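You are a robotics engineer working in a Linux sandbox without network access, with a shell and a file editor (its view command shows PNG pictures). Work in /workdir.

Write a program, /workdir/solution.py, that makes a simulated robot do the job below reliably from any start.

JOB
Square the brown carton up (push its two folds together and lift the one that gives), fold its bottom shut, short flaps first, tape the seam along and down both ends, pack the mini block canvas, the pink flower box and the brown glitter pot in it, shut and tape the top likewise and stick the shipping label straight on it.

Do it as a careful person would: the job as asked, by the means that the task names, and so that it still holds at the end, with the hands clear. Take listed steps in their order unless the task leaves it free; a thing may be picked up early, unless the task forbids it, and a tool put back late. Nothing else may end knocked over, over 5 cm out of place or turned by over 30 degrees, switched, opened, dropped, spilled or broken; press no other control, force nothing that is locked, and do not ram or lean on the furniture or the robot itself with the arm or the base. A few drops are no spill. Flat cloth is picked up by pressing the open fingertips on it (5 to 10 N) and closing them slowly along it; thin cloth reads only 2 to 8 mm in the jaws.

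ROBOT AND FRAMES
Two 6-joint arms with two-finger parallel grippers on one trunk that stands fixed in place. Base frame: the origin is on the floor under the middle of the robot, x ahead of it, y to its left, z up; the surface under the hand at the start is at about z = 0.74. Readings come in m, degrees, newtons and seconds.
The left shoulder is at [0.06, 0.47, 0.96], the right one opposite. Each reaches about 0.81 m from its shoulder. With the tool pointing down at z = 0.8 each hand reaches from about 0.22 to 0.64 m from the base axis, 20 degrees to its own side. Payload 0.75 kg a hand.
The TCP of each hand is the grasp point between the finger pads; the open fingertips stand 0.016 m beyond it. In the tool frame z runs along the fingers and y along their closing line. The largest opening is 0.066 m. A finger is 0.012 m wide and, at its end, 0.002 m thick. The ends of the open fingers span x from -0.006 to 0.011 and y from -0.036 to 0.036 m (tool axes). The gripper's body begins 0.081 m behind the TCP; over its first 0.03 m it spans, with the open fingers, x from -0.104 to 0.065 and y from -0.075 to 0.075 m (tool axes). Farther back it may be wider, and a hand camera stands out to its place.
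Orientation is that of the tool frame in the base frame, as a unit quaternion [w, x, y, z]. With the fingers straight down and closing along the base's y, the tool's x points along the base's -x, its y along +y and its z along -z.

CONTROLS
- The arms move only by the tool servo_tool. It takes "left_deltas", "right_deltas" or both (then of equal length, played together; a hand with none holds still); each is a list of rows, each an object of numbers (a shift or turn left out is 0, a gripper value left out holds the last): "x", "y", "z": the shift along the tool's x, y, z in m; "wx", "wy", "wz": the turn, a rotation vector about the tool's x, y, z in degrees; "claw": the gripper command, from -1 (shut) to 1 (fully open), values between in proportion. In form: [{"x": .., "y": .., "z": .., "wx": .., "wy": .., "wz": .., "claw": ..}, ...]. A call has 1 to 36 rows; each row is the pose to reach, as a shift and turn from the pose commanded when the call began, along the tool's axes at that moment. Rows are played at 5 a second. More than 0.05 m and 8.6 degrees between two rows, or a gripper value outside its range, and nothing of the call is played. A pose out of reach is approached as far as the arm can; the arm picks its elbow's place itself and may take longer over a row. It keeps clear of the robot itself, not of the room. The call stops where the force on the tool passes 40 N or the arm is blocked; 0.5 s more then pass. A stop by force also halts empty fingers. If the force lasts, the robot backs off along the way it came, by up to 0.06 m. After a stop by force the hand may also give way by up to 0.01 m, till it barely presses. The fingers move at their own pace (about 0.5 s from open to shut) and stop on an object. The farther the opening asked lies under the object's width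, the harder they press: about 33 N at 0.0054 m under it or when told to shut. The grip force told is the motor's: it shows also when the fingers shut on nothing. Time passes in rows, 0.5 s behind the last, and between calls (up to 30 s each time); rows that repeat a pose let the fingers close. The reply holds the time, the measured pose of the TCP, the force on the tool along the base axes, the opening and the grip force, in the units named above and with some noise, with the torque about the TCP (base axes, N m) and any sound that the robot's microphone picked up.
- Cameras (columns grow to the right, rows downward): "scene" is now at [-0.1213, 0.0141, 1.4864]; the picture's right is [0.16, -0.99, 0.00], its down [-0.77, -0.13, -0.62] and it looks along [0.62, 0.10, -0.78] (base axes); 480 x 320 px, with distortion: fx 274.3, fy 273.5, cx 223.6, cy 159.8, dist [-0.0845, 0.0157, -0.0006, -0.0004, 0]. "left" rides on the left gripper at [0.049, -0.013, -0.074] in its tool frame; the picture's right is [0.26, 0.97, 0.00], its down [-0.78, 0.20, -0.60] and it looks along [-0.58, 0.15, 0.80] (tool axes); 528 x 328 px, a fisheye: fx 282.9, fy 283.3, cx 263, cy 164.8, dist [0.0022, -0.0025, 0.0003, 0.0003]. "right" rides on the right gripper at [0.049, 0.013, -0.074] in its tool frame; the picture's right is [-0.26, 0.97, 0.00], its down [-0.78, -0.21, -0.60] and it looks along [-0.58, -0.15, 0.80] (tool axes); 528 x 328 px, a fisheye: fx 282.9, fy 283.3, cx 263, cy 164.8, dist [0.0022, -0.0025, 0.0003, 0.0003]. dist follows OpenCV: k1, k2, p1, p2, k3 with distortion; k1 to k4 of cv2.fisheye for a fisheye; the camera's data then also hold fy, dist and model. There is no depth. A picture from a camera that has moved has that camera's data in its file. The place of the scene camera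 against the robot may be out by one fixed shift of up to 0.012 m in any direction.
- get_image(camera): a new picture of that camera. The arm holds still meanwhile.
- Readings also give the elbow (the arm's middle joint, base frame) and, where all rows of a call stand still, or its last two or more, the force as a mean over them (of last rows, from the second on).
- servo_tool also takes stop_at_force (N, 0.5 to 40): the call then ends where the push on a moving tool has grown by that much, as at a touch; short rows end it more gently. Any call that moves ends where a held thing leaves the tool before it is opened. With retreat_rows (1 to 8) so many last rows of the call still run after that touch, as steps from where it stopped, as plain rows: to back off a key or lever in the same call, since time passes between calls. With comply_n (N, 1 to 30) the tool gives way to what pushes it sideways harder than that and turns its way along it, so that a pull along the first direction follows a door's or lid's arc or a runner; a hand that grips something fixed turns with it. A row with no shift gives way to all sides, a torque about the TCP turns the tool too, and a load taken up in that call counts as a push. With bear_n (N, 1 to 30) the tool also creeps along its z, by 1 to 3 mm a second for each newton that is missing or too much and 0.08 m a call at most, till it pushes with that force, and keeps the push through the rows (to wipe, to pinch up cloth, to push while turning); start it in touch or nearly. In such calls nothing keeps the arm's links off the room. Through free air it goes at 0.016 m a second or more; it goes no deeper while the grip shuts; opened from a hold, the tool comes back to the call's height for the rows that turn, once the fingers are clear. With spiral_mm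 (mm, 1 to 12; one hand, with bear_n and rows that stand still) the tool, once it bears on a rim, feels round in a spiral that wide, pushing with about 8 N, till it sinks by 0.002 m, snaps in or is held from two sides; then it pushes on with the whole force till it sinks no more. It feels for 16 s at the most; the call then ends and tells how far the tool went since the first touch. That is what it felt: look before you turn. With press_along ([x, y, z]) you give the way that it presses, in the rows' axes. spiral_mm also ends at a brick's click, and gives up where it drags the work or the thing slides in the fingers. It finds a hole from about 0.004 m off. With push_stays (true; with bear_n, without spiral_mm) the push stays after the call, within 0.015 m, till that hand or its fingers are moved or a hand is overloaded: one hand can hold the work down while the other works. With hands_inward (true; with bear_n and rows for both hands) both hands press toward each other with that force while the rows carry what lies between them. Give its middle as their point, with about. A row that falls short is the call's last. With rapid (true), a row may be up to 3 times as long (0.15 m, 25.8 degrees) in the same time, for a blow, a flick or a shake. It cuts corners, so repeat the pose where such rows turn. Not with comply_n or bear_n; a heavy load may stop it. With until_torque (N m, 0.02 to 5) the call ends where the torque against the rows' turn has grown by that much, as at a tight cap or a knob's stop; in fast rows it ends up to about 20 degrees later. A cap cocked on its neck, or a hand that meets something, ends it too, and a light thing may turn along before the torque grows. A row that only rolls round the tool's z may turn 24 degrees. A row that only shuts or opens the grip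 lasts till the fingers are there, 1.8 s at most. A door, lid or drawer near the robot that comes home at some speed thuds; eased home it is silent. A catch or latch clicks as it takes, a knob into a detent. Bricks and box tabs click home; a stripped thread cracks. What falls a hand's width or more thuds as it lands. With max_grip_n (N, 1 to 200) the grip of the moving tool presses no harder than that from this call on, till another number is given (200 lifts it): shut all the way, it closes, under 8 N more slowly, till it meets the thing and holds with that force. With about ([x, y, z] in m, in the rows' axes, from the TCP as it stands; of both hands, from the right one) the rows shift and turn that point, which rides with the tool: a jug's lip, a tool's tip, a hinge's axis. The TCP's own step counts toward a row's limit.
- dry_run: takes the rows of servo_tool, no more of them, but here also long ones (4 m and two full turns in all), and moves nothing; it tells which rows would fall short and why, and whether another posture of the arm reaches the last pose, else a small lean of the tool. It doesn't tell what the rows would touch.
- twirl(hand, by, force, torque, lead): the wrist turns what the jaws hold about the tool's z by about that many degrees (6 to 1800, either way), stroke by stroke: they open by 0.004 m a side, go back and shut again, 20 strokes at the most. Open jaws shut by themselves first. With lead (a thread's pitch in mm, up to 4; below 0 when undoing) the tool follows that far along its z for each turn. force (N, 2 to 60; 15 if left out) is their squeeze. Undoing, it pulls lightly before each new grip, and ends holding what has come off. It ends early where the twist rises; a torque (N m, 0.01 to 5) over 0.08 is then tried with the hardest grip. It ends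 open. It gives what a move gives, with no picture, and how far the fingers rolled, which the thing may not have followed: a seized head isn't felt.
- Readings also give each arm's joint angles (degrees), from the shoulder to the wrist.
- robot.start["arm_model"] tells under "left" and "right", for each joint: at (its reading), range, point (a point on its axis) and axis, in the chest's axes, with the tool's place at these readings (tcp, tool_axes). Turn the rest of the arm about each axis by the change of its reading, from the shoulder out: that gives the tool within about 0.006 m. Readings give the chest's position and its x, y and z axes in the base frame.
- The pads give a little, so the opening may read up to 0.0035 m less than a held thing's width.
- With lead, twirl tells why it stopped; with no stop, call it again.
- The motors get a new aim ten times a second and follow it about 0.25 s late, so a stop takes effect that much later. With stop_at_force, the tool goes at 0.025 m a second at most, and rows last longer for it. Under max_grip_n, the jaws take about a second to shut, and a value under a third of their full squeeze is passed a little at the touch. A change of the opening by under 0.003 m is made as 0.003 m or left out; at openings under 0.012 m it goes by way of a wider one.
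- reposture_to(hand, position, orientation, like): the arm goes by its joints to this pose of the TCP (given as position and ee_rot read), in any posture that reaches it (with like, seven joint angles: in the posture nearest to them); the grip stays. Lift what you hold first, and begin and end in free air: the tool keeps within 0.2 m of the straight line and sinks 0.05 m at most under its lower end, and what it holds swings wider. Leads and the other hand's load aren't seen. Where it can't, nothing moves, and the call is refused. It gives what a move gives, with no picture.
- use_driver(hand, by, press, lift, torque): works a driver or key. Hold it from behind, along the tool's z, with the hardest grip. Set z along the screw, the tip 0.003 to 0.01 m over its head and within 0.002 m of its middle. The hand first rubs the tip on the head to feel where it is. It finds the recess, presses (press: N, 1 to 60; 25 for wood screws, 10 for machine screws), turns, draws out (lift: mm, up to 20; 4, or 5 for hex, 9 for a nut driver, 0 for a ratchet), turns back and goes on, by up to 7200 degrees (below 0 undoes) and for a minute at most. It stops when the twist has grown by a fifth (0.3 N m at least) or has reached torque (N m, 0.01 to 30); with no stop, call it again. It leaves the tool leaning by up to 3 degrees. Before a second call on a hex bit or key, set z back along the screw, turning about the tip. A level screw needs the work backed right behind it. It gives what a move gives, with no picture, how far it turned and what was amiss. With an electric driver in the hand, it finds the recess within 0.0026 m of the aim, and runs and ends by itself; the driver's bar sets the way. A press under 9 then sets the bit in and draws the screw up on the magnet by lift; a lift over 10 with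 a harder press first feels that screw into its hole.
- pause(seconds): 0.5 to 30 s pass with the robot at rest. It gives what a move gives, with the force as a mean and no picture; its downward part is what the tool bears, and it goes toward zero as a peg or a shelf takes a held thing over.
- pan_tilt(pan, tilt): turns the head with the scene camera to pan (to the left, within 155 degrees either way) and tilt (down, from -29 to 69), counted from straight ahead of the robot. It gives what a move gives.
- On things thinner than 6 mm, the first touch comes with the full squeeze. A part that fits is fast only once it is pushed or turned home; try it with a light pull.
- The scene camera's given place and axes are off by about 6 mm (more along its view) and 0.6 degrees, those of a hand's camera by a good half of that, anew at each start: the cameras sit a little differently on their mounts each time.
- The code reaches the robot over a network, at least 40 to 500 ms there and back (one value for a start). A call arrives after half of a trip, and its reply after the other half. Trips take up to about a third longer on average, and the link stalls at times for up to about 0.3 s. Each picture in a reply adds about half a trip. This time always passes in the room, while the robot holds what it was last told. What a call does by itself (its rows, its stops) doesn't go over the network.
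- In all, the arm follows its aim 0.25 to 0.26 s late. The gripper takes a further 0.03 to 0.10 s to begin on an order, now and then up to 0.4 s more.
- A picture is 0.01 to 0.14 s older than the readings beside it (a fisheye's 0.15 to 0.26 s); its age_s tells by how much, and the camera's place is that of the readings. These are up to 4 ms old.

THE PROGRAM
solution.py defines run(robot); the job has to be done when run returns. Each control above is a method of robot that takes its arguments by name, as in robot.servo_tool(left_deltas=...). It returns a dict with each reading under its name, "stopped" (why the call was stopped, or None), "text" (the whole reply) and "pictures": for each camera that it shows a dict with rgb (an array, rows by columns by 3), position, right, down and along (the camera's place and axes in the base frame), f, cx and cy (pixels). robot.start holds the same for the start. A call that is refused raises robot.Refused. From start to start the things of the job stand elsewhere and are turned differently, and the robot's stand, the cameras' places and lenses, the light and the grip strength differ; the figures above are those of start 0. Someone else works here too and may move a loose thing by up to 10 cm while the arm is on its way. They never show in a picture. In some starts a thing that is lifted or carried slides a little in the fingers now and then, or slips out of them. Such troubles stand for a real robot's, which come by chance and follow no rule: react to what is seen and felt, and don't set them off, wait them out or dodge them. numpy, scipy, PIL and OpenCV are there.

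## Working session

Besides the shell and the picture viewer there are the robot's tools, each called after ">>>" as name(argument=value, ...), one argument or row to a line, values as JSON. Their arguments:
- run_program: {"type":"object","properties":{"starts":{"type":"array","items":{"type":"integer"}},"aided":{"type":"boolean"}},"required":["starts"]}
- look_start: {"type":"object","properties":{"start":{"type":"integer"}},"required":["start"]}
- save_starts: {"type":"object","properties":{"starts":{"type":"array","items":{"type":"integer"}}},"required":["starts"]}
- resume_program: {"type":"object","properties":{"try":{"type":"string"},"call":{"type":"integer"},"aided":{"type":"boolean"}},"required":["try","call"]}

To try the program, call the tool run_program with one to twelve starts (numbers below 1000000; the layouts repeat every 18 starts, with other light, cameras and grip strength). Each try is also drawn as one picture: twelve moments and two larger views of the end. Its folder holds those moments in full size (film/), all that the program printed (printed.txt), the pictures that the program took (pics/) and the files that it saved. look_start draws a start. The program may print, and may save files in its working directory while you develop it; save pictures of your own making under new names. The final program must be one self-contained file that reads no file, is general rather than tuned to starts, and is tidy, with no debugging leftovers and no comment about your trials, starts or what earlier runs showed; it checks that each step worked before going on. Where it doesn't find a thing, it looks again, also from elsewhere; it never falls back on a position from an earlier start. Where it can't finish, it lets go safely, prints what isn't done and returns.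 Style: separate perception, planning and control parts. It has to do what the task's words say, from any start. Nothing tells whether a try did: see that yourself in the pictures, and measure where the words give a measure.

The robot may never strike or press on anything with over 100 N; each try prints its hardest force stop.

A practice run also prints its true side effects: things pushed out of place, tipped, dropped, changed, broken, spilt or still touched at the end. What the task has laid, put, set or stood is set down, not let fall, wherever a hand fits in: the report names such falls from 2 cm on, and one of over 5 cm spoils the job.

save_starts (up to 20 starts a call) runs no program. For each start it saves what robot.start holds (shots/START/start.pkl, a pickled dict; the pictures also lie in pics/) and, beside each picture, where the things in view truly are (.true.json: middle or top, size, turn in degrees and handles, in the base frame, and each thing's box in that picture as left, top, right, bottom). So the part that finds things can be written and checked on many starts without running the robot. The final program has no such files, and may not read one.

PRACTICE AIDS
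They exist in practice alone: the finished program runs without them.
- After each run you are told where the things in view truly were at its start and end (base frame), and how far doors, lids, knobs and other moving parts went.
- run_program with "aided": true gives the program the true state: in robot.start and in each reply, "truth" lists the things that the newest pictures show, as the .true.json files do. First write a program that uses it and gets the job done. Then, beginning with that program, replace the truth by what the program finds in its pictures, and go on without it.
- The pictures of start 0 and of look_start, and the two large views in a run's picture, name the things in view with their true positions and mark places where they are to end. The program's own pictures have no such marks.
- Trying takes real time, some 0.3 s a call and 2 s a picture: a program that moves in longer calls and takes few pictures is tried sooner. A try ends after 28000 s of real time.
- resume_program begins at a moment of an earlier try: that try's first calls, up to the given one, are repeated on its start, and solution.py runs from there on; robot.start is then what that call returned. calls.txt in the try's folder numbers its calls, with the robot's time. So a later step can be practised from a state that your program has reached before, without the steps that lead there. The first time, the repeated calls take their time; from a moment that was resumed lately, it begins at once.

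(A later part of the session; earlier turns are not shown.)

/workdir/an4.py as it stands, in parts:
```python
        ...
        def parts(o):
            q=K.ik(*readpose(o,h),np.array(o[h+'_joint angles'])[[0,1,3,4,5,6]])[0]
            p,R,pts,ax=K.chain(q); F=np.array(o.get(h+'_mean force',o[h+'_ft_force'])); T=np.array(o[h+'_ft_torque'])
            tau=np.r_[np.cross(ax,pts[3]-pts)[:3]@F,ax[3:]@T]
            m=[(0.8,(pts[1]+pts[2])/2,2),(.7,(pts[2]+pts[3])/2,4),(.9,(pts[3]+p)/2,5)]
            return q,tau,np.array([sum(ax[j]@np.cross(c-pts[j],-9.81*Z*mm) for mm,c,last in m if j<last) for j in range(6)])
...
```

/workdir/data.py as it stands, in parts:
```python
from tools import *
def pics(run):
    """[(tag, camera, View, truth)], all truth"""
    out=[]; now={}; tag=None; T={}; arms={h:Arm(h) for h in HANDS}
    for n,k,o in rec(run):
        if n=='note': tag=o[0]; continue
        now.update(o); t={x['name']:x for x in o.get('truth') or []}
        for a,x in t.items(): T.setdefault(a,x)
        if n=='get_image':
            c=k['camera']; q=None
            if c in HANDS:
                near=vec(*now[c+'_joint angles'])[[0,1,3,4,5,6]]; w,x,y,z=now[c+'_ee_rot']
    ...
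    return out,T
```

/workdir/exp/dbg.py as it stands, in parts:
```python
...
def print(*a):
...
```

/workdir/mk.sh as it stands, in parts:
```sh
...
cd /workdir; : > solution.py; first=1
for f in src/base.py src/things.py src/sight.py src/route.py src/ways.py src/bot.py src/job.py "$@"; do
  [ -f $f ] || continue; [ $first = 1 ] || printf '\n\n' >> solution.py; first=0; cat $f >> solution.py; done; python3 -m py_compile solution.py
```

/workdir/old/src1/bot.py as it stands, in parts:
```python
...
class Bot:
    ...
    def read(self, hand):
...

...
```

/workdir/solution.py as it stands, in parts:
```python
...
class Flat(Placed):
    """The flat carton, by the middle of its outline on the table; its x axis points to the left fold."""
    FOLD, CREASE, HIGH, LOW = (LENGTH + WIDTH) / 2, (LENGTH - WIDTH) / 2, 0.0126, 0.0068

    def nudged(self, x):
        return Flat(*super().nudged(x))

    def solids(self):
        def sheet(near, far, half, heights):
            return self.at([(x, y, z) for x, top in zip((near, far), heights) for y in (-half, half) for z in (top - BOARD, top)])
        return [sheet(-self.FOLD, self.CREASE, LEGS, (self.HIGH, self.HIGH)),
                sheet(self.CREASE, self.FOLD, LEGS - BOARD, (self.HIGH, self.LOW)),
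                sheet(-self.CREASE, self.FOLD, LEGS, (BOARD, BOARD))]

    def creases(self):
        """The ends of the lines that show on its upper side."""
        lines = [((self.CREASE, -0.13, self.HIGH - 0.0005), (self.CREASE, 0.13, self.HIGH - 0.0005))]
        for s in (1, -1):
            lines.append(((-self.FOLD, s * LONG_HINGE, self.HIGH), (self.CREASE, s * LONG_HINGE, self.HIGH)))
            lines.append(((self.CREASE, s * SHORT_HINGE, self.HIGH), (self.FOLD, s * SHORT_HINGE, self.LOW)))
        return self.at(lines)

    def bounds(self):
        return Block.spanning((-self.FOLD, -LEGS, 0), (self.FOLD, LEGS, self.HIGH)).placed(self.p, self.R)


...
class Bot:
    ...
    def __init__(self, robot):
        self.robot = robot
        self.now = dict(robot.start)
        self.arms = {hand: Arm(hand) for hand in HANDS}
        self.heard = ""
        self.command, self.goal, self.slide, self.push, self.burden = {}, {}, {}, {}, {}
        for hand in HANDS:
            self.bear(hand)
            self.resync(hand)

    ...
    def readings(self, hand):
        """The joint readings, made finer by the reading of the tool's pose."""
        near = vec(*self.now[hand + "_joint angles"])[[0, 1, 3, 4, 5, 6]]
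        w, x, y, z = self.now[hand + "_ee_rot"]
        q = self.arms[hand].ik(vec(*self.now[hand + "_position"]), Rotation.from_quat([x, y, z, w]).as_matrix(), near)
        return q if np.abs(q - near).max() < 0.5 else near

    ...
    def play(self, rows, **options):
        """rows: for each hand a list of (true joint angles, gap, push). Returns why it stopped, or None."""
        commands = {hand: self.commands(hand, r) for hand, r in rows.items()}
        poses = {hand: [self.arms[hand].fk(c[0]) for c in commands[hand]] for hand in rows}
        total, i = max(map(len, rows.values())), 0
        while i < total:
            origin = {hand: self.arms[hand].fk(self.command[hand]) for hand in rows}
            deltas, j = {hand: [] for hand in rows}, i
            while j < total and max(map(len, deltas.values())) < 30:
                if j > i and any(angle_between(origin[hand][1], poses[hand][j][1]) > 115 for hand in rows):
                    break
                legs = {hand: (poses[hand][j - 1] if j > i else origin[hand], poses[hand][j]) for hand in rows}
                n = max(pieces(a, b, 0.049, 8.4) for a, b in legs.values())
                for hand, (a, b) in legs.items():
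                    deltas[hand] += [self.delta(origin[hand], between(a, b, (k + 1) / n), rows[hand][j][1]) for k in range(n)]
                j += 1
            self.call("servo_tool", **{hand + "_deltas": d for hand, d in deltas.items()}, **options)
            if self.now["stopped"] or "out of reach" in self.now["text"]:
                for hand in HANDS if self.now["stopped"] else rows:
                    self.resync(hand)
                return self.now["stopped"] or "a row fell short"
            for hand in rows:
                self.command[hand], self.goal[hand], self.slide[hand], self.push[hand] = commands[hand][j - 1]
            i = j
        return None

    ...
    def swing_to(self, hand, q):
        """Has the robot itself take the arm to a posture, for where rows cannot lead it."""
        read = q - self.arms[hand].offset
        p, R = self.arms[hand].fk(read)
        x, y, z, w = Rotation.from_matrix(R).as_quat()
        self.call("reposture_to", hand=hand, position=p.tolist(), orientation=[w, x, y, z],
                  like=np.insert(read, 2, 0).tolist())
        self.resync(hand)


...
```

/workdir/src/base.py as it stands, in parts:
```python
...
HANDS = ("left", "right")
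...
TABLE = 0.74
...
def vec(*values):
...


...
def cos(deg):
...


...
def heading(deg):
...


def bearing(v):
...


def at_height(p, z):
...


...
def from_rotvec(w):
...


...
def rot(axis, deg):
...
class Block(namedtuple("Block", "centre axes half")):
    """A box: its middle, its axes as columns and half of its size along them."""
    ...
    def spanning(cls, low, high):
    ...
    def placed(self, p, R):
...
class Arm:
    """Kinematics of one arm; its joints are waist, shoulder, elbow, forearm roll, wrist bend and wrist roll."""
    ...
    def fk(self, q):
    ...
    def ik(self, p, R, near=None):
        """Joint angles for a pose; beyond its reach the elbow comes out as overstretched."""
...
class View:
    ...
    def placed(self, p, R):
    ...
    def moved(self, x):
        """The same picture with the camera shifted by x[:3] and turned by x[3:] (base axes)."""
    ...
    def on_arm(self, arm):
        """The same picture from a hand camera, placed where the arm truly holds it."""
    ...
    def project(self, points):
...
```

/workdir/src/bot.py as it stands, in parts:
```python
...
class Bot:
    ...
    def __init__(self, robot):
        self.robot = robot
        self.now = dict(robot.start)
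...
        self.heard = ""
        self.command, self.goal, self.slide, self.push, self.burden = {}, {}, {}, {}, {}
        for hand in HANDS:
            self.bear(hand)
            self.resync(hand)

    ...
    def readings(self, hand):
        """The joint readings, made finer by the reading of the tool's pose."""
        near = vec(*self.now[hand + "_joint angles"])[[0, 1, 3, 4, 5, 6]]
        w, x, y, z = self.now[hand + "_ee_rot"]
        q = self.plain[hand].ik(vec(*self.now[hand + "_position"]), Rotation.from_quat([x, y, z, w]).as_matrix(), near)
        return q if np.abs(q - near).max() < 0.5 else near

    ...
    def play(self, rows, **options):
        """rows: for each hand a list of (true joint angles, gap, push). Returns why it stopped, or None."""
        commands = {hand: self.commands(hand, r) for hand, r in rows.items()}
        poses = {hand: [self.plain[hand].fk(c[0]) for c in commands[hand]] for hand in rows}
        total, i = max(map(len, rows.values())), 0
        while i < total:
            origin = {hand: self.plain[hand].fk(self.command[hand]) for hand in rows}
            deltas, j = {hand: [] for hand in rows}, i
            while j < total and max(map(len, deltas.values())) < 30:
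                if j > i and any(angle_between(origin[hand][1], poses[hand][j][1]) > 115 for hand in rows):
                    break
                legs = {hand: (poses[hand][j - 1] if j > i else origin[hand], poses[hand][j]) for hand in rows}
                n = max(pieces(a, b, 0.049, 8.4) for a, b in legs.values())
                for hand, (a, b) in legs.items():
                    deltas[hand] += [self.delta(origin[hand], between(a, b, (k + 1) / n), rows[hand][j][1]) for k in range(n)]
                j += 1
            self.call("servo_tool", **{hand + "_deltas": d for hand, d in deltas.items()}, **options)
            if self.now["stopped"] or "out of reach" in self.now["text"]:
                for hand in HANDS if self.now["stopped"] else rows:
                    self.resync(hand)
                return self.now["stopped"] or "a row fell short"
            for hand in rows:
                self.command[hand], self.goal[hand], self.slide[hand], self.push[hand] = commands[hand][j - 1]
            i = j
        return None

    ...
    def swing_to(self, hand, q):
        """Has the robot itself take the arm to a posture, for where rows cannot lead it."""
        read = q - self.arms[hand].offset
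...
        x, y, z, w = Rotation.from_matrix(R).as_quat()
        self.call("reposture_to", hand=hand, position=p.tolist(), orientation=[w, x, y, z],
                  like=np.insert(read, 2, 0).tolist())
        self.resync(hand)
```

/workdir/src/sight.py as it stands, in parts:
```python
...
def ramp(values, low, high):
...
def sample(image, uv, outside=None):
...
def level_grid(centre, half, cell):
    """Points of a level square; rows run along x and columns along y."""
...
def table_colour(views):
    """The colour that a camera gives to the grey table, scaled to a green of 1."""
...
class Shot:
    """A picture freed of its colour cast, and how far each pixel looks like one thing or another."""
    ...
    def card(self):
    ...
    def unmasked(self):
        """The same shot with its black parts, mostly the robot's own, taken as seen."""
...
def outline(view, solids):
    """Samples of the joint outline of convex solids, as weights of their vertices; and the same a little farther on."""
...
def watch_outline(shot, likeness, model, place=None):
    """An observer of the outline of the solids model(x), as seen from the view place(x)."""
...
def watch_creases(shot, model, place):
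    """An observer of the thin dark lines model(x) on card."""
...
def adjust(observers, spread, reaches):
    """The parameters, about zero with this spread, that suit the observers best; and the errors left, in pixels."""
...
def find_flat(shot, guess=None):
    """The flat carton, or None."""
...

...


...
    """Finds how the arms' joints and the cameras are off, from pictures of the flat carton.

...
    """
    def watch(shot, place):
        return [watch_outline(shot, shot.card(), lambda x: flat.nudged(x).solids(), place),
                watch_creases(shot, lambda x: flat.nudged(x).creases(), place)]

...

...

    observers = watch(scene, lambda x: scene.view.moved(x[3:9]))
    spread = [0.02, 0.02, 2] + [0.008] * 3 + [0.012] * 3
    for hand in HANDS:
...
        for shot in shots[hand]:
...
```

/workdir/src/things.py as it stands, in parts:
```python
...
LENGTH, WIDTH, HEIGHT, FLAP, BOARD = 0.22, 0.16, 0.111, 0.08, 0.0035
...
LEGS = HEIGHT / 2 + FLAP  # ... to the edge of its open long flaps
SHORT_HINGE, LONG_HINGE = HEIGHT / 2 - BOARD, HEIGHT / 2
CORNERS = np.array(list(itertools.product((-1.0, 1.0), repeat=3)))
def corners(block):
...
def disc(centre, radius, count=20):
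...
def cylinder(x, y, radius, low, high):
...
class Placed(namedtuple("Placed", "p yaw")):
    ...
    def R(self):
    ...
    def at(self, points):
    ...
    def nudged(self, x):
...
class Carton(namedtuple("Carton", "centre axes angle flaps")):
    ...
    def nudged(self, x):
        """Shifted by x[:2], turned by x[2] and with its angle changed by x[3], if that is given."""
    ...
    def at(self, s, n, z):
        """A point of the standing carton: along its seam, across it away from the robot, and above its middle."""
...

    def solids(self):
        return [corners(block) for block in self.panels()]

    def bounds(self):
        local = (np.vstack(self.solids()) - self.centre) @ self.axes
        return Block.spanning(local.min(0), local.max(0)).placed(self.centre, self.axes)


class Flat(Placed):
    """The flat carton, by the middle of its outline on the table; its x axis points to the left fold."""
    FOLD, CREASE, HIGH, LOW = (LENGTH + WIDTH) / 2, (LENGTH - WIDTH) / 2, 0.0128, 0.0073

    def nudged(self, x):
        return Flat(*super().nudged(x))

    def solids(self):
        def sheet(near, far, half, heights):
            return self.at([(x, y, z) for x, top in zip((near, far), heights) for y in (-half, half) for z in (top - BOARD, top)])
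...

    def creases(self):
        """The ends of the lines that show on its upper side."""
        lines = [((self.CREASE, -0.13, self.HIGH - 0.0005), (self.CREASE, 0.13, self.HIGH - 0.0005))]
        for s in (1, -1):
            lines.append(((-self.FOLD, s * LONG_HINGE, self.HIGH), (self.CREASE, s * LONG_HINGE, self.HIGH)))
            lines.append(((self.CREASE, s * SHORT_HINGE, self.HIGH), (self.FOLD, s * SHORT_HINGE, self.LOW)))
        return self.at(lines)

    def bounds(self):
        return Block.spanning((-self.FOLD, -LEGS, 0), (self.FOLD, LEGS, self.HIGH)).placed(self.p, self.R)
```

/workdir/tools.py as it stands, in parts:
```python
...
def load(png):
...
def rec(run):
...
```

```bash
cd /workdir; python3 - <<'E'
s=open('src/things.py').read()
a=s.index('    def solids(self):\n        def sheet'); b=s.index('    def creases(self)')
s=s[:a]+'''    def solids(self):
        def sheet(near, far, half, heights):
            return self.at([(x, y, z) for x, top in zip((near, far), heights) for y in (-half, half) for z in (top - BOARD, top)])
        wall, flap, legs = self.FOLD + 0.0005, self.FOLD - 0.0026, LEGS + 0.0008
        level, sloping = (self.HIGH, self.HIGH), (self.HIGH, self.LOW)
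        return [sheet(-flap, self.CREASE, legs, level), sheet(-wall, self.CREASE, LONG_HINGE, level),
                sheet(self.CREASE, flap, legs - BOARD, sloping), sheet(self.CREASE, wall, SHORT_HINGE, sloping),
                sheet(-self.CREASE, flap, legs, (BOARD, BOARD))]

'''+s[b:]
s=s.replace('0.0126, 0.0068','0.0128, 0.0073')
open('src/things.py','w').write(s)
s=open('src/sight.py').read()
a=s.index('def calibrate(')
s=s[:a]+'''def watch_fingers(shots, place):
    """An observer of the open fingertips, which are the one thing that is dark in all of a hand's shots."""
    finger = np.array([(x, y, 0.016) for x in (0.0084, -0.0013) for y in (0.033, 0.035)]
                      + [(x, y, -0.012) for x, wide in ((0.0144, 0.0455), (-0.0112, 0.0475)) for y in (0.0356, wide)])
    view = copy.copy(shots[0].view)
    view.rgb = np.sort([shot.view.rgb for shot in shots], axis=0)[-2]
    shot = Shot(view, np.ones(3)).unmasked()
    return watch_outline(shot, ramp(-shot.light, -4.6, -4.2), lambda x: [finger, finger * (1, -1, 1)], place)


def calibrate(flat, scene, shots):
    """Finds how the arms' joints and the cameras are off, from pictures of the flat carton.

    Returns the arms as they truly are, the error of the scene camera, and the share of the edges that fit.
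    """
    def watch(shot, place):
        return [watch_outline(shot, shot.card(), lambda x: flat.nudged(x).solids(), place),
                watch_creases(shot, lambda x: flat.nudged(x).creases(), place)]

    def arm(hand, x):
        return Arm(hand, x[9:24] if hand == "left" else x[24:])

    def placing(method, hand):
        return lambda x: method(arm(hand, x))

    observers = watch(scene, lambda x: scene.view.moved(x[3:9]))
    spread = [0.02, 0.02, 2] + [0.008] * 3 + [0.012] * 3
    for hand in HANDS:
        observers += [watch_fingers(shots[hand], placing(shots[hand][0].view.in_hand, hand))] * 3
        for shot in shots[hand]:
            observers += watch(shot, placing(shot.view.on_arm, hand))
        spread += [1.5] * 3 + [4] * 3 + [0.003] * 6 + [0.006] * 3
    x, errors = adjust(observers, spread, (45, 36, 28, 20, 14, 9, 6, 4, 3, 3, 2))
    return {hand: arm(hand, x) for hand in HANDS}, x[3:9], np.mean(errors < 1)
'''
open('src/sight.py','w').write(s)
s=open('src/bot.py').read()
s=s.replace('''        self.arms = {hand: Arm(hand) for hand in HANDS}
''','''        self.plain = {hand: Arm(hand) for hand in HANDS}  # the arms as the robot takes them to be
        self.arms = dict(self.plain)
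''')
s=s.replace("q = self.arms[hand].ik(vec(*self.now[hand + \"_position\"])","q = self.plain[hand].ik(vec(*self.now[hand + \"_position\"])")
s=s.replace("poses = {hand: [self.arms[hand].fk(c[0])","poses = {hand: [self.plain[hand].fk(c[0])")
s=s.replace("origin = {hand: self.arms[hand].fk(self.command[hand])","origin = {hand: self.plain[hand].fk(self.command[hand])")
s=s.replace("p, R = self.arms[hand].fk(read)","p, R = self.plain[hand].fk(read)")
open('src/bot.py','w').write(s)
E
cat > t_cal.py <<'E'
from data import *
import time
def draw(shot,view,solids,im=None,col=(0,0,255)):
    im=np.clip(shot.rgb,0,255).astype(np.uint8) if im is None else im
    mix,_=outline(view,solids)
    for a in view.project(mix@np.vstack(solids)): cv2.circle(im,(int(round(a[0])),int(round(a[1]))),1 if view.fisheye else 0,col,-1)
    return im
def trueflat(T):
    t=T['brown carton']; return Flat(at_height(np.array(t['centre'])+.08*heading(t['yaw']),TABLE),t['yaw']+180)
def shotsof(run):
    P,T=pics(run); arms,head,cast=pickle.load(open(run+'/cal.pkl','rb')); arms={h:Arm(h,e) for h,e in arms.items()}
    return [(t,k,Shot(v.on_arm(arms[k]) if k in HANDS else v.moved(head),cast[k]),tr) for t,k,v,tr in P],T
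if __name__=='__main__':
  for run in sys.argv[1:]:
    P,T=pics(run); t0=time.time()
    cast={c:table_colour([v for t,k,v,_ in P if k==c and t in('first','calib')]) for c in HANDS+('scene',)}
    scene=Shot(P[0][2],cast['scene']); flat=find_flat(scene); tf=trueflat(T)
    shots={h:[Shot(v,cast[h]) for t,k,v,_ in P if k==h and t=='calib'] for h in HANDS}
    arms,head,ok=calibrate(flat,scene,shots); fl=find_flat(Shot(P[0][2].moved(head),cast['scene']))
    print(run[-2:],((fl.p-tf.p)[:2]*1000).round(1),round(fl.yaw-tf.yaw,1),round(ok,2),'L',arms['left'].offset.round(1),'R',arms['right'].offset.round(1),round(time.time()-t0))
    pickle.dump(({h:np.r_[a.offset,a.shoulder-Arm(h).shoulder,a.mount] for h,a in arms.items()},head,cast),open(run+'/cal.pkl','wb'))
E
python3 t_cal.py runs/072_start* runs/071_start*
```

```text
12 [4.2 3. ] 0.1 0.86 L [-1.1 -0.2  1.1  1.5 -0.6 -0.1] R [ 0.3  0.1 -0.3  0.3 -1.2 -1.3] 6
16 [ 0.7 -4. ] -0.8 0.84 L [ 1.7  0.2  0.  -3.9 -1.7  1.8] R [-0.2  0.4  0.6 -2.7  0.3 -5.1] 6
t9 [ 2.4 -0.2] 0.1 0.85 L [-0.7 -0.3  0.3  2.3 -0.5  1.2] R [ 0.7 -0.1  0.1 -1.1 -1.3 -2.8] 6
t0 [3.7 2.4] -0.1 0.7 L [ 1.5  1.2 -0.6 -6.  -0.2 -0.1] R [ 0.2  0.5 -1.2 -1.4  2.3  4. ] 4
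t1 [9.4 2.4] -0.3 0.69 L [-0.   0.5 -0.6  0.  -1.7  1.5] R [-0.6  1.6 -1.8  1.5 -0.3  4. ] 4
t2 [ 5. -7.] -0.9 0.67 L [ 1.2  1.6 -2.2 -2.3 -1.2  4.8] R [-1.8  0.3  0.4  0.5 -0.2 -2.1] 4
t3 [ 3.9 -3.3] -0.5 0.86 L [ 0.3 -0.3  0.3  1.3 -3.5  2.2] R [-0.8 -0.4  0.6  1.2 -0.4 -0.1] 4
t4 [-1.3  2.9] 0.5 0.82 L [ 0.6 -0.   0.  -2.7  1.6 -3.1] R [ 0.2 -0.4 -0.2  0.5  1.7  2.9] 4
t5 [9.4 2.5] 0.5 0.74 L [-1.5  0.1  0.2  2.9 -0.9 -1. ] R [-1.   1.4 -2.1  1.9  0.5  1.8] 4
t6 [3.  4.2] 1.1 0.84 L [-0.8  0.3 -0.3  0.9  1.6 -0.5] R [ 1.3  0.1 -0.5 -1.4 -1.6  0.7] 4
t7 [ 0.5 -2.7] -0.6 0.79 L [-0.5 -0.1  0.   2.8 -1.6  0.5] R [-0.8  0.2 -0.6  1.3  1.9  1.4] 4
t8 [-3.  -5.3] -0.4 0.83 L [ 0.1  0.1  0.2  0.4 -0.6  6.4] R [-0.3  0.2  0.8 -3.   1.1  2.1] 4
```

```bash
cd /workdir; python3 - <<'E'
from t_cal import *
from tt import truths
ims=[]
for run in sorted(glob.glob('runs/07[12]_start*')):
    S,T=shotsof(run); s=S[0][2]
    g=level_grid(vec(.52,-.14,.775),.56,.002)[::-1,::-1][90:-125,30:]
    ims.append(np.clip(sample(s.rgb,s.view.project(g),0),0,255))
sheet(ims,3,1)
E
```

```text
(no output)
```

View /workdir/v/a.png

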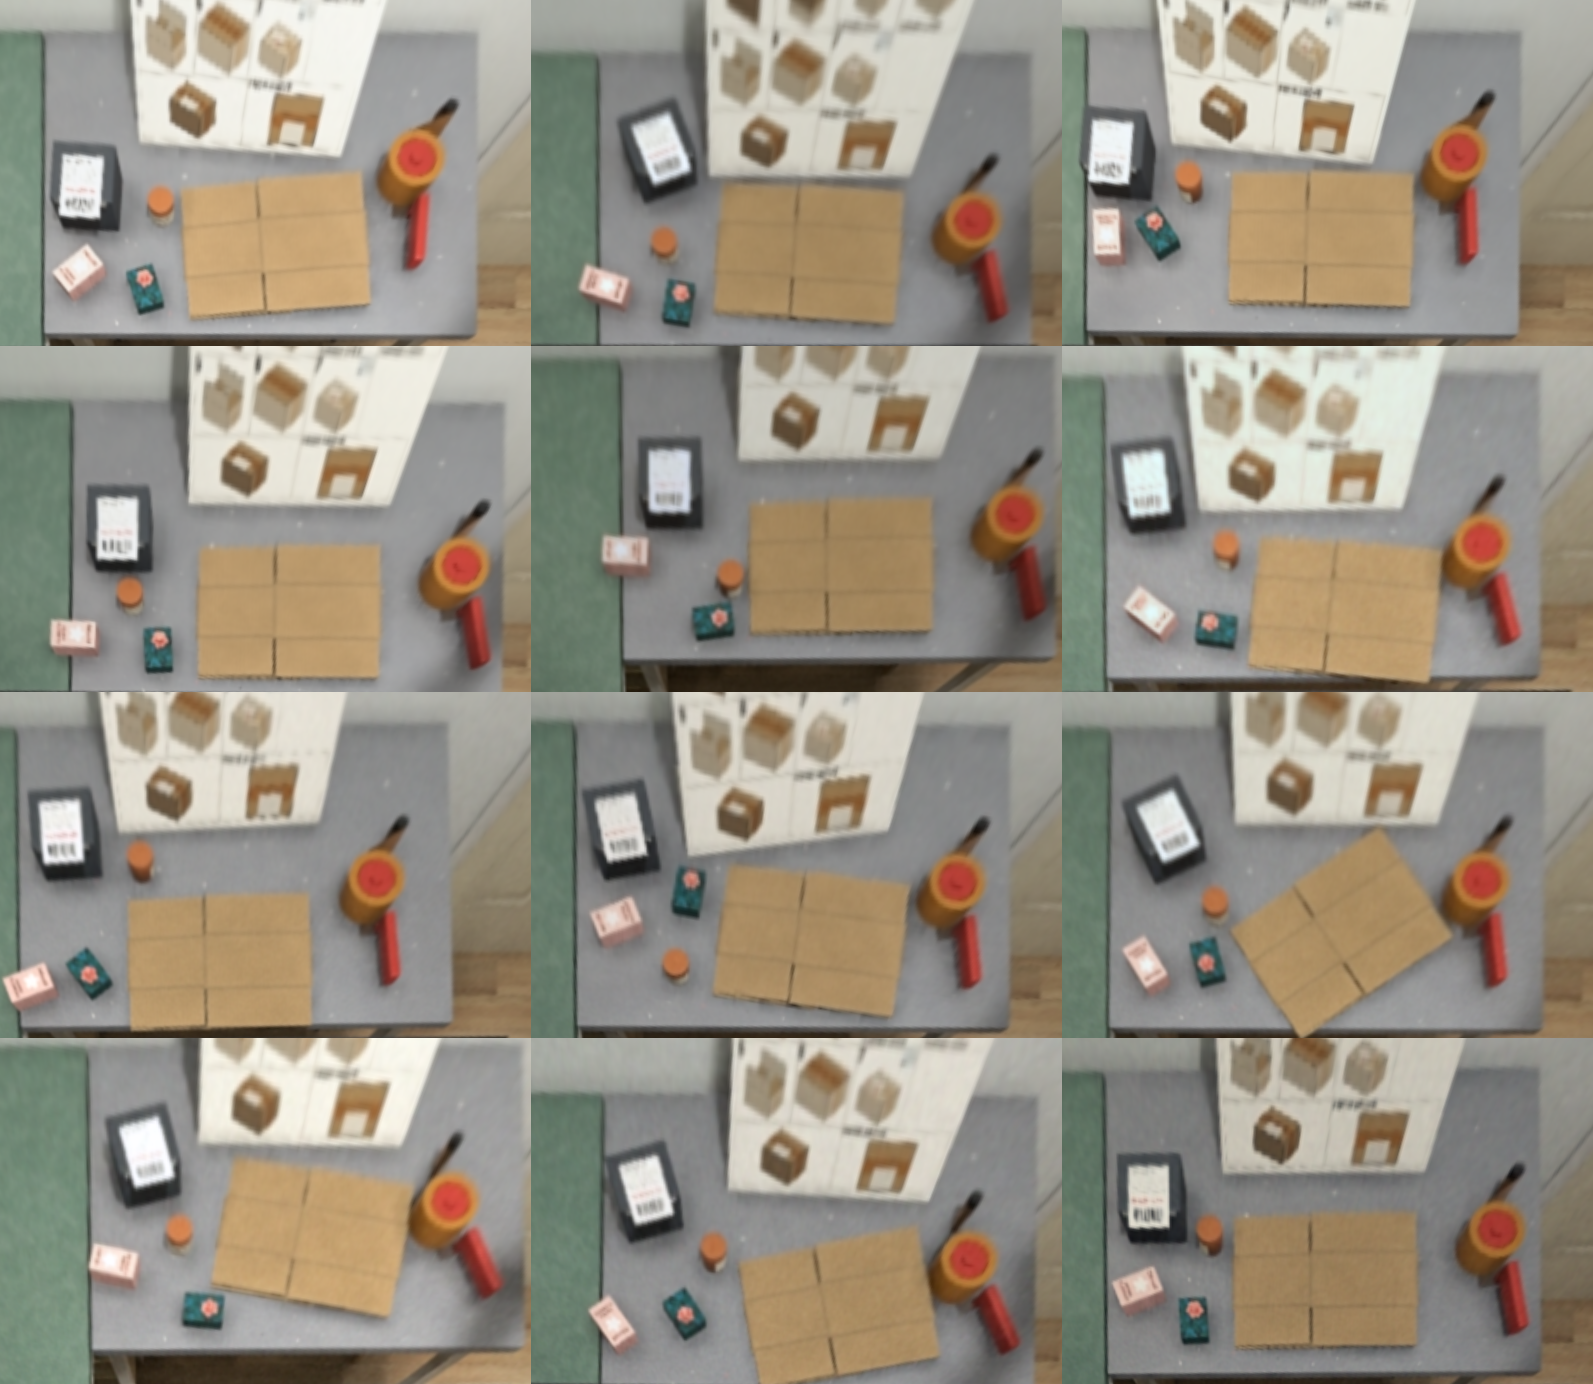

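```bash
cd /workdir; python3 - <<'E'
from data import *
for r in ('061','068','070'):
    run=glob.glob(f'runs/{r}_*')[0]; R=rec(run); print(run,len(R),[ (n,k) for n,k,o in R[:3]], sorted(os.listdir(run)), len(os.listdir(run+'/pics')))
P,T=pics('runs/072_start9')
for n in ('red tape gun','shipping label','carton leaflet','mini block canvas','brown glitter pot'): print({k:v for k,v in T[n].items()})
print([n for n in T])
E
```

```text
runs/061_start9 224 [('start', {}), ('pan_tilt', {'pan': -10, 'tilt': 48}), ('servo_tool', {'left_deltas': [{'x': -0.0012782746465610348, 'y': -0.010240461485456433, 'z': 0.018320597512684427, 'wx': 1.6204204848176407, 'wy': 0.5893699563069476, 'wz': 0.358576247776176, 'claw': -0.8484848484848485}, {'x': -0.0032446308680342648, 'y': -0.02061268486646284, 'z': 0.030437365950228622, 'wx': 3.6790232863752594, 'wy': 0.4817722215798255, 'wz': 0.693433804504406, 'claw': -0.8484848484848485}, {'x': -0.00546060247772099, 'y': -0.03068739349173555, 'z': 0.04255046681062578, 'wx': 5.739864767838218, 'wy': 0.378579802089945, 'wz': 0.9703386592018585, 'claw': -0.8484848484848485}, {'x': -0.007745185687372869, 'y': -0.04066416020364337, 'z': 0.05465881490227288, 'wx': 7.802801034514338, 'wy': 0.2792848510291882, 'wz': 1.2254141276851926, 'claw': -0.8484848484848485}, {'x': -0.009994490940513839, 'y': -0.050649573778290616, 'z': 0.0667611490631557, 'wx': 9.86776045643582, 'wy': 0.18439201534444116, 'wz': 1.4776221196684154, 'claw': -0.8484848484848485}, {'x': -0.012209819426570198, 'y': -0.060641970146457995, 'z': 0.07885609244810107, 'wx': 11.934648807254154, 'wy': 0.09365257360419012, 'wz': 1.7267391239118113, 'claw': -0.8484848484848485}, {'x': -0.014392680252284688, 'y': -0.07063970704571663, 'z': 0.09094220943952622, 'wx': 14.003380126552894, 'wy':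 0.006794536961559605, 'wz': 1.972571223388988, 'claw': -0.8484848484848485}, {'x': -0.01684913734343646, 'y': -0.08092836755036728, 'z': 0.10261767798060097, 'wx': 16.12392601243264, 'wy': -0.1313095094292227, 'wz': 2.2226133424496313, 'claw': -0.8484848484848485}, {'x': -0.02021556298193464, 'y': -0.0921101279705123, 'z': 0.11306220752781919, 'wx': 18.397033421269878, 'wy': -0.4311840666699767, 'wz': 2.4968977174483555, 'claw': -0.8484848484848485}, {'x': -0.023529250247862333, 'y': -0.10327654822633195, 'z': 0.12354688795682249, 'wx': 20.66304343599823, 'wy': -0.717965651258942, 'wz': 2.7734321600063265, 'claw': -0.8484848484848485}, {'x': -0.02563382903949784, 'y': -0.11332157052858662, 'z': 0.13557432303706737, 'wx': 22.73861769494224, 'wy': -0.7916068374337123, 'wz': 3.0132316314507936, 'claw': -0.8484848484848485}, {'x': -0.027710747823931705, 'y': -0.12336021118596929, 'z': 0.1475853882828109, 'wx': 24.815999688034278, 'wy': -0.8630703317270206, 'wz': 3.2493096023377332, 'claw': -0.8484848484848485}, {'x': -0.029762743888255595, 'y': -0.13339122689502028, 'z': 0.15957750555766437, 'wx': 26.895262665497864, 'wy': -0.9329240519572429, 'wz': 3.4816717590349735, 'claw': -0.8484848484848485}, {'x': -0.03179304808803089, 'y': -0.14341340987507598, 'z': 0.17154798283222078, 'wx': 28.976483332804797, 'wy': -1.0018725753660878, 'wz': 3.7103274853406574, 'claw': -0.8484848484848485}], 'right_deltas': [{'x': -0.004570416575031058, 'y': -0.016233889162050163, 'z': 0.016089797065065484, 'wx': -2.6634526066164494, 'wy': -0.10609408577128511, 'wz': 0.2656591113209392, 'claw': -0.5303030303030303}, {'x': -0.011356358272402042, 'y': -0.03224103766808737, 'z': 0.03490636297178027, 'wx': -4.850582143130015, 'wy': -0.04161134713191863, 'wz': 0.5658718577306583, 'claw': -0.5303030303030303},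 {'x': -0.018202627379074895, 'y': -0.04834209149509036, 'z': 0.05365020347463584, 'wx': -7.043969458800531, 'wy': 0.012433735642683009, 'wz': 0.8588675703227101, 'claw': -0.5303030303030303}, {'x': -0.02510752250602379, 'y': -0.0645355661999283, 'z': 0.07232077085749317, 'wx': -9.243439492142606, 'wy': 0.05564471145259475, 'wz': 1.1449400762634612, 'claw': -0.5303030303030303}, {'x': -0.03206866620434407, 'y': -0.08082157063677792, 'z': 0.09091759301264826, 'wx': -11.448598864291588, 'wy': 0.08734781505480063, 'wz': 1.424004164799669, 'claw': -0.5303030303030303}, {'x': -0.039082874864697914, 'y': -0.09720102788531332, 'z': 0.10944004904945426, 'wx': -13.658821485228593, 'wy': 0.10666931265088112, 'wz': 1.6957258604372347, 'claw': -0.5303030303030303}, {'x': -0.04580085887187535, 'y': -0.11385728964742169, 'z': 0.13497809438276387, 'wx': -15.377672633386652, 'wy': 1.1087340771886876, 'wz': 2.102449331839018, 'claw': -0.5303030303030303}, {'x': -0.05256578509823664, 'y': -0.13053448761463826, 'z': 0.15326922839466026, 'wx': -17.667147367259783, 'wy': 1.1305023553134226, 'wz': 2.3834581568827926, 'claw': -0.5303030303030303}, {'x': -0.059349445604414436, 'y': -0.14726122491403534, 'z': 0.17154511700090844, 'wx': -19.95798334120254, 'wy': 1.1389653765419248, 'wz': 2.657782567903667, 'claw': -0.5303030303030303}, {'x': -0.06614613653783673, 'y': -0.16404020758351143, 'z': 0.1898036434732315, 'wx': -22.247569227235346, 'wy': 1.133124302789619, 'wz': 2.925692350340455, 'claw': -0.5303030303030303}, {'x': -0.07294946516681974, 'y': -0.1808757671219153, 'z': 0.20804387711645073, 'wx': -24.532056458217752, 'wy': 1.11294536314068, 'wz': 3.1877377752212954, 'claw': -0.5303030303030303}, {'x': -0.07975053346235614, 'y': -0.1977729995133127, 'z': 0.2262668271257698, 'wx': -26.806777446359135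, 'wy': 1.0802209064309487, 'wz': 3.444539407515384, 'claw': -0.5303030303030303}, {'x': -0.09112204116884488, 'y': -0.2146994869351035, 'z': 0.2421632523023779, 'wx': -29.09088264816288, 'wy': 0.39458893459672406, 'wz': 3.524998276455867, 'claw': -0.5303030303030303}, {'x': -0.09706949913689843, 'y': -0.23149846927291876, 'z': 0.2602563973661215, 'wx': -31.463186436816247, 'wy': 0.6030454916146661, 'wz': 3.6887328107559645, 'claw': -0.5303030303030303}]})] ['calls.txt', 'film', 'film.png', 'log.txt', 'pics', 'printed.txt', 'rec.pkl', 'solution.py'] 92
runs/068_start9 100 [('start', {}), ('servo_tool', {'right_deltas': [{'x': -0.01830436417756702, 'y': -0.013799950232934451, 'z': 0.0065169369417954, 'wx': 2.7633591935651993, 'wy': -4.000662759655664, 'wz': 0.8876558406907903, 'claw': 0.6}, {'x': -0.0345918336638809, 'y': -0.0272067639701278, 'z': 0.009432384752145962, 'wx': 5.027538586814596, 'wy': -7.845040498391062, 'wz': 1.8353149712182864, 'claw': 0.6}, {'x': -0.048886636620253256, 'y': -0.03953745065928233, 'z': 0.011857189613884852, 'wx': 6.817499489201783, 'wy': -11.352178373036029, 'wz': 2.470079060449354, 'claw': 0.6}, {'x': -0.06197404335766022, 'y': -0.05124570462838335, 'z': 0.014299199190172286, 'wx': 8.160037548947631, 'wy': -14.517003301580639, 'wz': 2.8066024234712734, 'claw': 0.6}, {'x': -0.07336534967897376, 'y': -0.06294732436492902, 'z': 0.017394106558416656, 'wx': 9.122383694530068, 'wy': -17.16384571806372, 'wz': 2.8284758421211214, 'claw': 0.6}, {'x': -0.08232140647282686, 'y': -0.0758759864654634, 'z': 0.022052779824987392, 'wx': 9.802372017747476, 'wy': -19.03363913380219, 'wz': 2.5176381058560224, 'claw': 0.6}, {'x': -0.08716068820059798, 'y': -0.09344924766234444, 'z': 0.030212463886903487, 'wx': 10.362448772164822, 'wy': -19.5662576760516, 'wz':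 1.8229164776121087, 'claw': 0.6}, {'x': -0.08185197779267359, 'y': -0.12273229583720621, 'z': 0.04486880357477732, 'wx': 10.959042505167377, 'wy': -17.204621079187277, 'wz': 0.8457650566026603, 'claw': 0.6}, {'x': -0.06921733230517393, 'y': -0.15425157879401802, 'z': 0.05799320580867545, 'wx': 11.144299677057592, 'wy': -13.725939295978252, 'wz': 0.17305383874297348, 'claw': 0.6}, {'x': -0.05423283949971842, 'y': -0.185892526443331, 'z': 0.06722245302022807, 'wx': 10.774016495338085, 'wy': -10.823323592248837, 'wz': 0.30610864487930073, 'claw': 0.6}, {'x': -0.03418411071921163, 'y': -0.21532077134587352, 'z': 0.07290871424014564, 'wx': 9.907286456523275, 'wy': -7.618001237200512, 'wz': 1.3433402551899112, 'claw': 0.6}, {'x': -0.01467179030149498, 'y': -0.2326092900278454, 'z': 0.07506983625538119, 'wx': 9.097613374962853, 'wy': -4.209858188435454, 'wz': 2.4754124136420637, 'claw': 0.6}, {'x': 0.0045748593881612684, 'y': -0.24482705393105164, 'z': 0.07546703307147609, 'wx': 8.509371715521889, 'wy': -0.6043735539097319, 'wz': 3.7866998489103354, 'claw': 0.6}, {'x': 0.024250826879043785, 'y': -0.2549688232132169, 'z': 0.07444232372145727, 'wx': 8.209995812519699, 'wy': 3.256452167894457, 'wz': 5.260547238414045, 'claw': 0.6}, {'x': 0.04447330305094774, 'y': -0.2642387514614507, 'z': 0.07197333259700571, 'wx': 8.258183178737763, 'wy': 7.351848954270083, 'wz': 6.875957611202139, 'claw': 0.6}]}), ('note', {})] ['calls.txt', 'film', 'film.png', 'log.txt', 'pics', 'printed.txt', 'rec.pkl', 'solution.py'] 28
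runs/070_start9 37 [('start', {}), ('get_image', {'camera': 'scene'}), ('servo_tool', {'left_deltas': [{'x': -0.001439240666269655, 'y': 0.02317050190964576, 'z': -0.004033611211457916, 'wx': -0.5566920072021869, 'wy': 0.21811797904148714, 'wz': -0.14934571082746312}, {'x': -0.0010084412319965675, 'y': 0.04346378404571302, 'z': -0.00921524324883122, 'wx': -0.7183969307434251, 'wy': 0.2807490277882515, 'wz': -0.11343490550122766}, {'x': -0.0005042043683516765, 'y': 0.06374875124385376, 'z': -0.014410537723036927, 'wx': -0.8802109315408324, 'wy': 0.35526789658975616, 'wz': -0.08257881714585939}]})] ['calls.txt', 'film', 'film.png', 'log.txt', 'pics', 'printed.txt', 'rec.pkl', 'solution.py'] 28
{'name': 'red tape gun', 'centre': [0.464, -0.511, 0.769], 'size': [0.307, 0.125, 0.058], 'yaw': 10.0, 'tilt': 0, 'foot_top_z': [0.74, 0.798], 'handles': [[0.375, -0.544, 0.769]]}
{'name': 'shipping label', 'centre': [0.545, 0.175, 0.815], 'size': [0.076, 0.114, 0.0], 'yaw': -90.0, 'tilt': 0, 'foot_top_z': [0.814, 0.816]}
{'name': 'carton leaflet', 'centre': [0.759, -0.17, 0.873], 'size': [0.42, 0.193, 0.265], 'yaw': -90.0, 'tilt': 0, 'foot_top_z': [0.74, 1.005]}
{'name': 'mini block canvas', 'centre': [0.35, 0.1, 0.757], 'size': [0.056, 0.08, 0.035], 'yaw': -87.0, 'tilt': 0, 'foot_top_z': [0.74, 0.775]}
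{'name': 'brown glitter pot', 'centre': [0.517, 0.065, 0.76], 'size': [0.052, 0.052, 0.04], 'yaw': 143.0, 'tilt': 0, 'foot_top_z': [0.74, 0.78]}
['brown carton', 'mini block canvas', 'brown carton inside', 'pink flower box', 'brown glitter pot', 'shipping label', 'label feeder', 'brown carton left bottom flap', 'brown carton back bottom flap', 'brown carton front bottom flap', 'brown carton left wall', 'brown carton back wall', 'brown carton left top flap', 'brown carton front top flap', 'brown carton back top flap', 'red tape gun', 'brown carton right bottom flap', 'carton leaflet', 'brown carton right wall', 'brown carton right top flap']
```

```bash
cd /workdir; cat >> src/things.py <<'E'


class Item(namedtuple("Item", "p yaw name")):
    """One of the things to be packed, with its length along yaw."""
    SIZES = {"mini block canvas": (0.08, 0.056, 0.035), "pink flower box": (0.09, 0.052, 0.034),
             "brown glitter pot": (0.052, 0.052, 0.04)}

    @property
    def size(self):
        return vec(*self.SIZES[self.name])

    @property
    def round(self):
        return self.name.endswith("pot")

    def nudged(self, x):
        return self._replace(p=self.p + vec(x[0], x[1], 0), yaw=self.yaw + x[2])

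    def bounds(self):
        return Block(self.p + Z * self.size[2] / 2, rot(Z, self.yaw), self.size / 2)

    def solids(self):
        """What shows its colour: all of a block, the lid of the pot."""
        length, _, height = self.size
        return [self.p + cylinder(0, 0, length / 2, height - 0.012, height)] if self.round else [corners(self.bounds())]


class Gun(namedtuple("Gun", "p R")):
    """The tape gun by its middle. Its x axis runs from the handle to the roller; z is up when it lies on the table."""
    LYING = TABLE + 0.029
    HANDLE = Block.spanning((-0.153, -0.0285, -0.014), (-0.025, -0.0065, 0.014))
    HUB, ROLL = disc(vec(0.036, 0.007, 0.026), 0.036), cylinder(0.036, 0.007, 0.053, -0.025, 0.025)
    ROLLER, GRIP, CENTRE = vec(0.14, -0.051, 0), vec(-0.04, -0.0175, -0.0085), vec(0.03, -0.005, 0)
    BLOCKS = (HANDLE, Block.spanning((-0.02, -0.05, -0.029), (0.09, 0.06, 0.027)),
              Block.spanning((0.09, -0.064, -0.029), (0.153, -0.015, 0.027)))
    WEIGHT = 4.0

    @classmethod
    def lying(cls, p, yaw):
        return cls(at_height(p, cls.LYING), rot(Z, yaw))

    @property
    def yaw(self):
        return bearing(self.R[:, 0])

    def at(self, points):
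        return self.p + points @ self.R.T

    def nudged(self, x):
        return Gun(self.p + vec(x[0], x[1], 0), rot(Z, x[2]) @ self.R)

    def slipped(self, x):
        """Shifted by x[:3] and turned by x[3:] degrees about its grip, in its own axes."""
        R = self.R @ from_rotvec(np.radians(x[3:]))
        return Gun(self.at(self.GRIP + x[:3]) - R @ self.GRIP, R)

    def solids(self):
        """Its red parts."""
        return [self.at(corners(self.HANDLE)), self.at(self.HUB)]

    def blocks(self):
        return [block.placed(self.p, self.R) for block in self.BLOCKS]


class Label(Placed):
    """The shipping label by its middle; its length runs along yaw, away from the end that stands off its feeder."""
    HALF, FED = vec(0.057, 0.038, 0), TABLE + 0.075

    def nudged(self, x):
        return Label(*super().nudged(x))

    def solids(self):
        return [self.at(CORNERS[::2] * self.HALF)]

    def feeder(self):
        return Block.spanning((-0.034, -0.06, -0.075), (0.086, 0.06, 0)).placed(self.p, self.R)


class Leaflet(Placed):
    """The board with the instructions, by the middle of its foot; it leans back along yaw."""
    HALF, HIGH, BACK = 0.21, 0.265, 0.11

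    def nudged(self, x):
        return Leaflet(*super().nudged(x))

    def solids(self):
        return [self.at([(x, y, z) for x, z in ((0, 0), (self.BACK, self.HIGH)) for y in (-self.HALF, self.HALF)])]

    def bounds(self):
        slope = math.degrees(math.atan2(self.BACK, self.HIGH))
        return Block.spanning((0, -self.HALF, -0.05), (0.1, self.HALF, self.HIGH / cos(slope))).placed(self.p, self.R @ rot(Y, slope))
E
cat > t_see.py <<'E'
from t_cal import *
def truething(T,n):
    t=T[n]; c=np.array(t['centre'])
    if n in Item.SIZES: return Item(at_height(c,c[2]-Item.SIZES[n][2]/2),t['yaw']+90,n)
    if 'gun' in n: return Gun.lying(c,t['yaw'])
    if 'label' in n: return Label(c,t['yaw']+90)
    if 'leaflet' in n: return Leaflet(at_height(c-heading(t['yaw']+90)*.0965,TABLE),t['yaw']+90)
    return trueflat(T)
NAMES=list(Item.SIZES)+['red tape gun','shipping label','carton leaflet','brown carton']
def maskof(view,solids):
    m=np.zeros(view.rgb.shape[:2],np.uint8)
    if ((np.vstack(solids)-view.p)@view.R[:,2]).min()<.02: return m
    for s in solids: cv2.fillConvexPoly(m,cv2.convexHull(view.project(s).round().astype(np.int32)),1)
    return cv2.erode(m,np.ones((5,5) if view.fisheye else (3,3),np.uint8))
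if __name__=='__main__':
  F={}; ims=[]
  for run in sorted(glob.glob('runs/07[12]_start*')):
    S,T=shotsof(run)
    for tag,k,s,_ in S:
        for n in NAMES:
            if n not in T or not(tag in('first',n) or (tag.startswith('gun') and 'gun' in n) or (tag=='label' and 'label' in n)): continue
            m=maskof(s.view,truething(T,n).solids())*s.known>0
            if m.sum()>20: F.setdefault((n,k=='scene'),[]).append(np.percentile(np.dstack([s.light,s.warmth,s.redness])[m],[15,50,85],axis=0))
    if '072' in run:
        for tag,k,s,_ in S:
            if tag in('first','gun high','brown glitter pot','label'):
                im=None
                for n in NAMES[:-1]: im=draw(s,s.view,truething(T,n).solids()+([truething(T,n).at(Gun.ROLL)] if 'gun' in n and 0 else []),im)
                ims.append(im)
  for k,v in F.items():
    v=np.array(v); print(f'{k[0][:12]:12s}',int(k[1]),' | '.join(f'{np.min(v[:,0,j]):5.2f} {np.median(v[:,0,j]):5.2f} {np.median(v[:,1,j]):5.2f} {np.median(v[:,2,j]):5.2f} {np.max(v[:,2,j]):5.2f}' for j in range(3)))
  sheet(ims,3,1)
E
python3 t_see.py
```

```text
mini block c 1  4.06  4.24  4.44  4.89  5.05 | -0.63 -0.56 -0.30  0.19  0.27 | -0.62 -0.56 -0.32  0.14  0.22
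pink flower  1  4.65  4.87  5.31  5.42  5.50 |  0.02  0.10  0.18  0.29  0.32 | -0.02  0.07  0.13  0.23  0.25
brown glitte 1  4.56  4.73  4.81  4.84  4.99 |  0.30  0.65  0.87  0.94  0.97 |  0.17  0.35  0.44  0.47  0.49
red tape gun 1  3.82  4.07  4.48  4.57  4.76 |  0.72  0.93  1.11  1.18  1.24 |  0.55  0.78  0.94  1.01  1.04
shipping lab 1  5.18  5.29  5.46  5.49  5.57 | -0.08 -0.02 -0.01  0.01  0.10 | -0.08 -0.01 -0.00  0.01  0.04
carton leafl 1  4.83  4.96  5.36  5.42  5.52 |  0.01  0.05  0.07  0.28  0.29 | -0.04  0.01  0.02  0.10  0.11
brown carton 1  4.83  4.95  4.98  5.00  5.14 |  0.49  0.49  0.51  0.53  0.54 |  0.17  0.18  0.18  0.19  0.20
red tape gun 0  4.25  4.50  4.68  4.82  4.93 |  0.68  0.99  1.04  1.10  1.13 |  0.47  0.82  0.92  0.96  0.98
mini block c 0  4.00  4.25  4.54  4.87  5.25 | -0.67 -0.56 -0.29  0.49  0.64 | -0.63 -0.56 -0.33  0.38  0.50
pink flower  0  5.01  5.24  5.49  5.53  5.57 | -0.07 -0.01  0.04  0.14  0.34 | -0.04 -0.01  0.03  0.08  0.25
brown glitte 0  4.27  4.42  4.63  4.93  5.02 |  0.11  0.75  0.86  0.90  0.92 |  0.05  0.41  0.45  0.47  0.49
shipping lab 0  5.19  5.28  5.54  5.55  5.57 | -0.11 -0.03 -0.02  0.01  0.05 | -0.05 -0.01 -0.01  0.00  0.01
```

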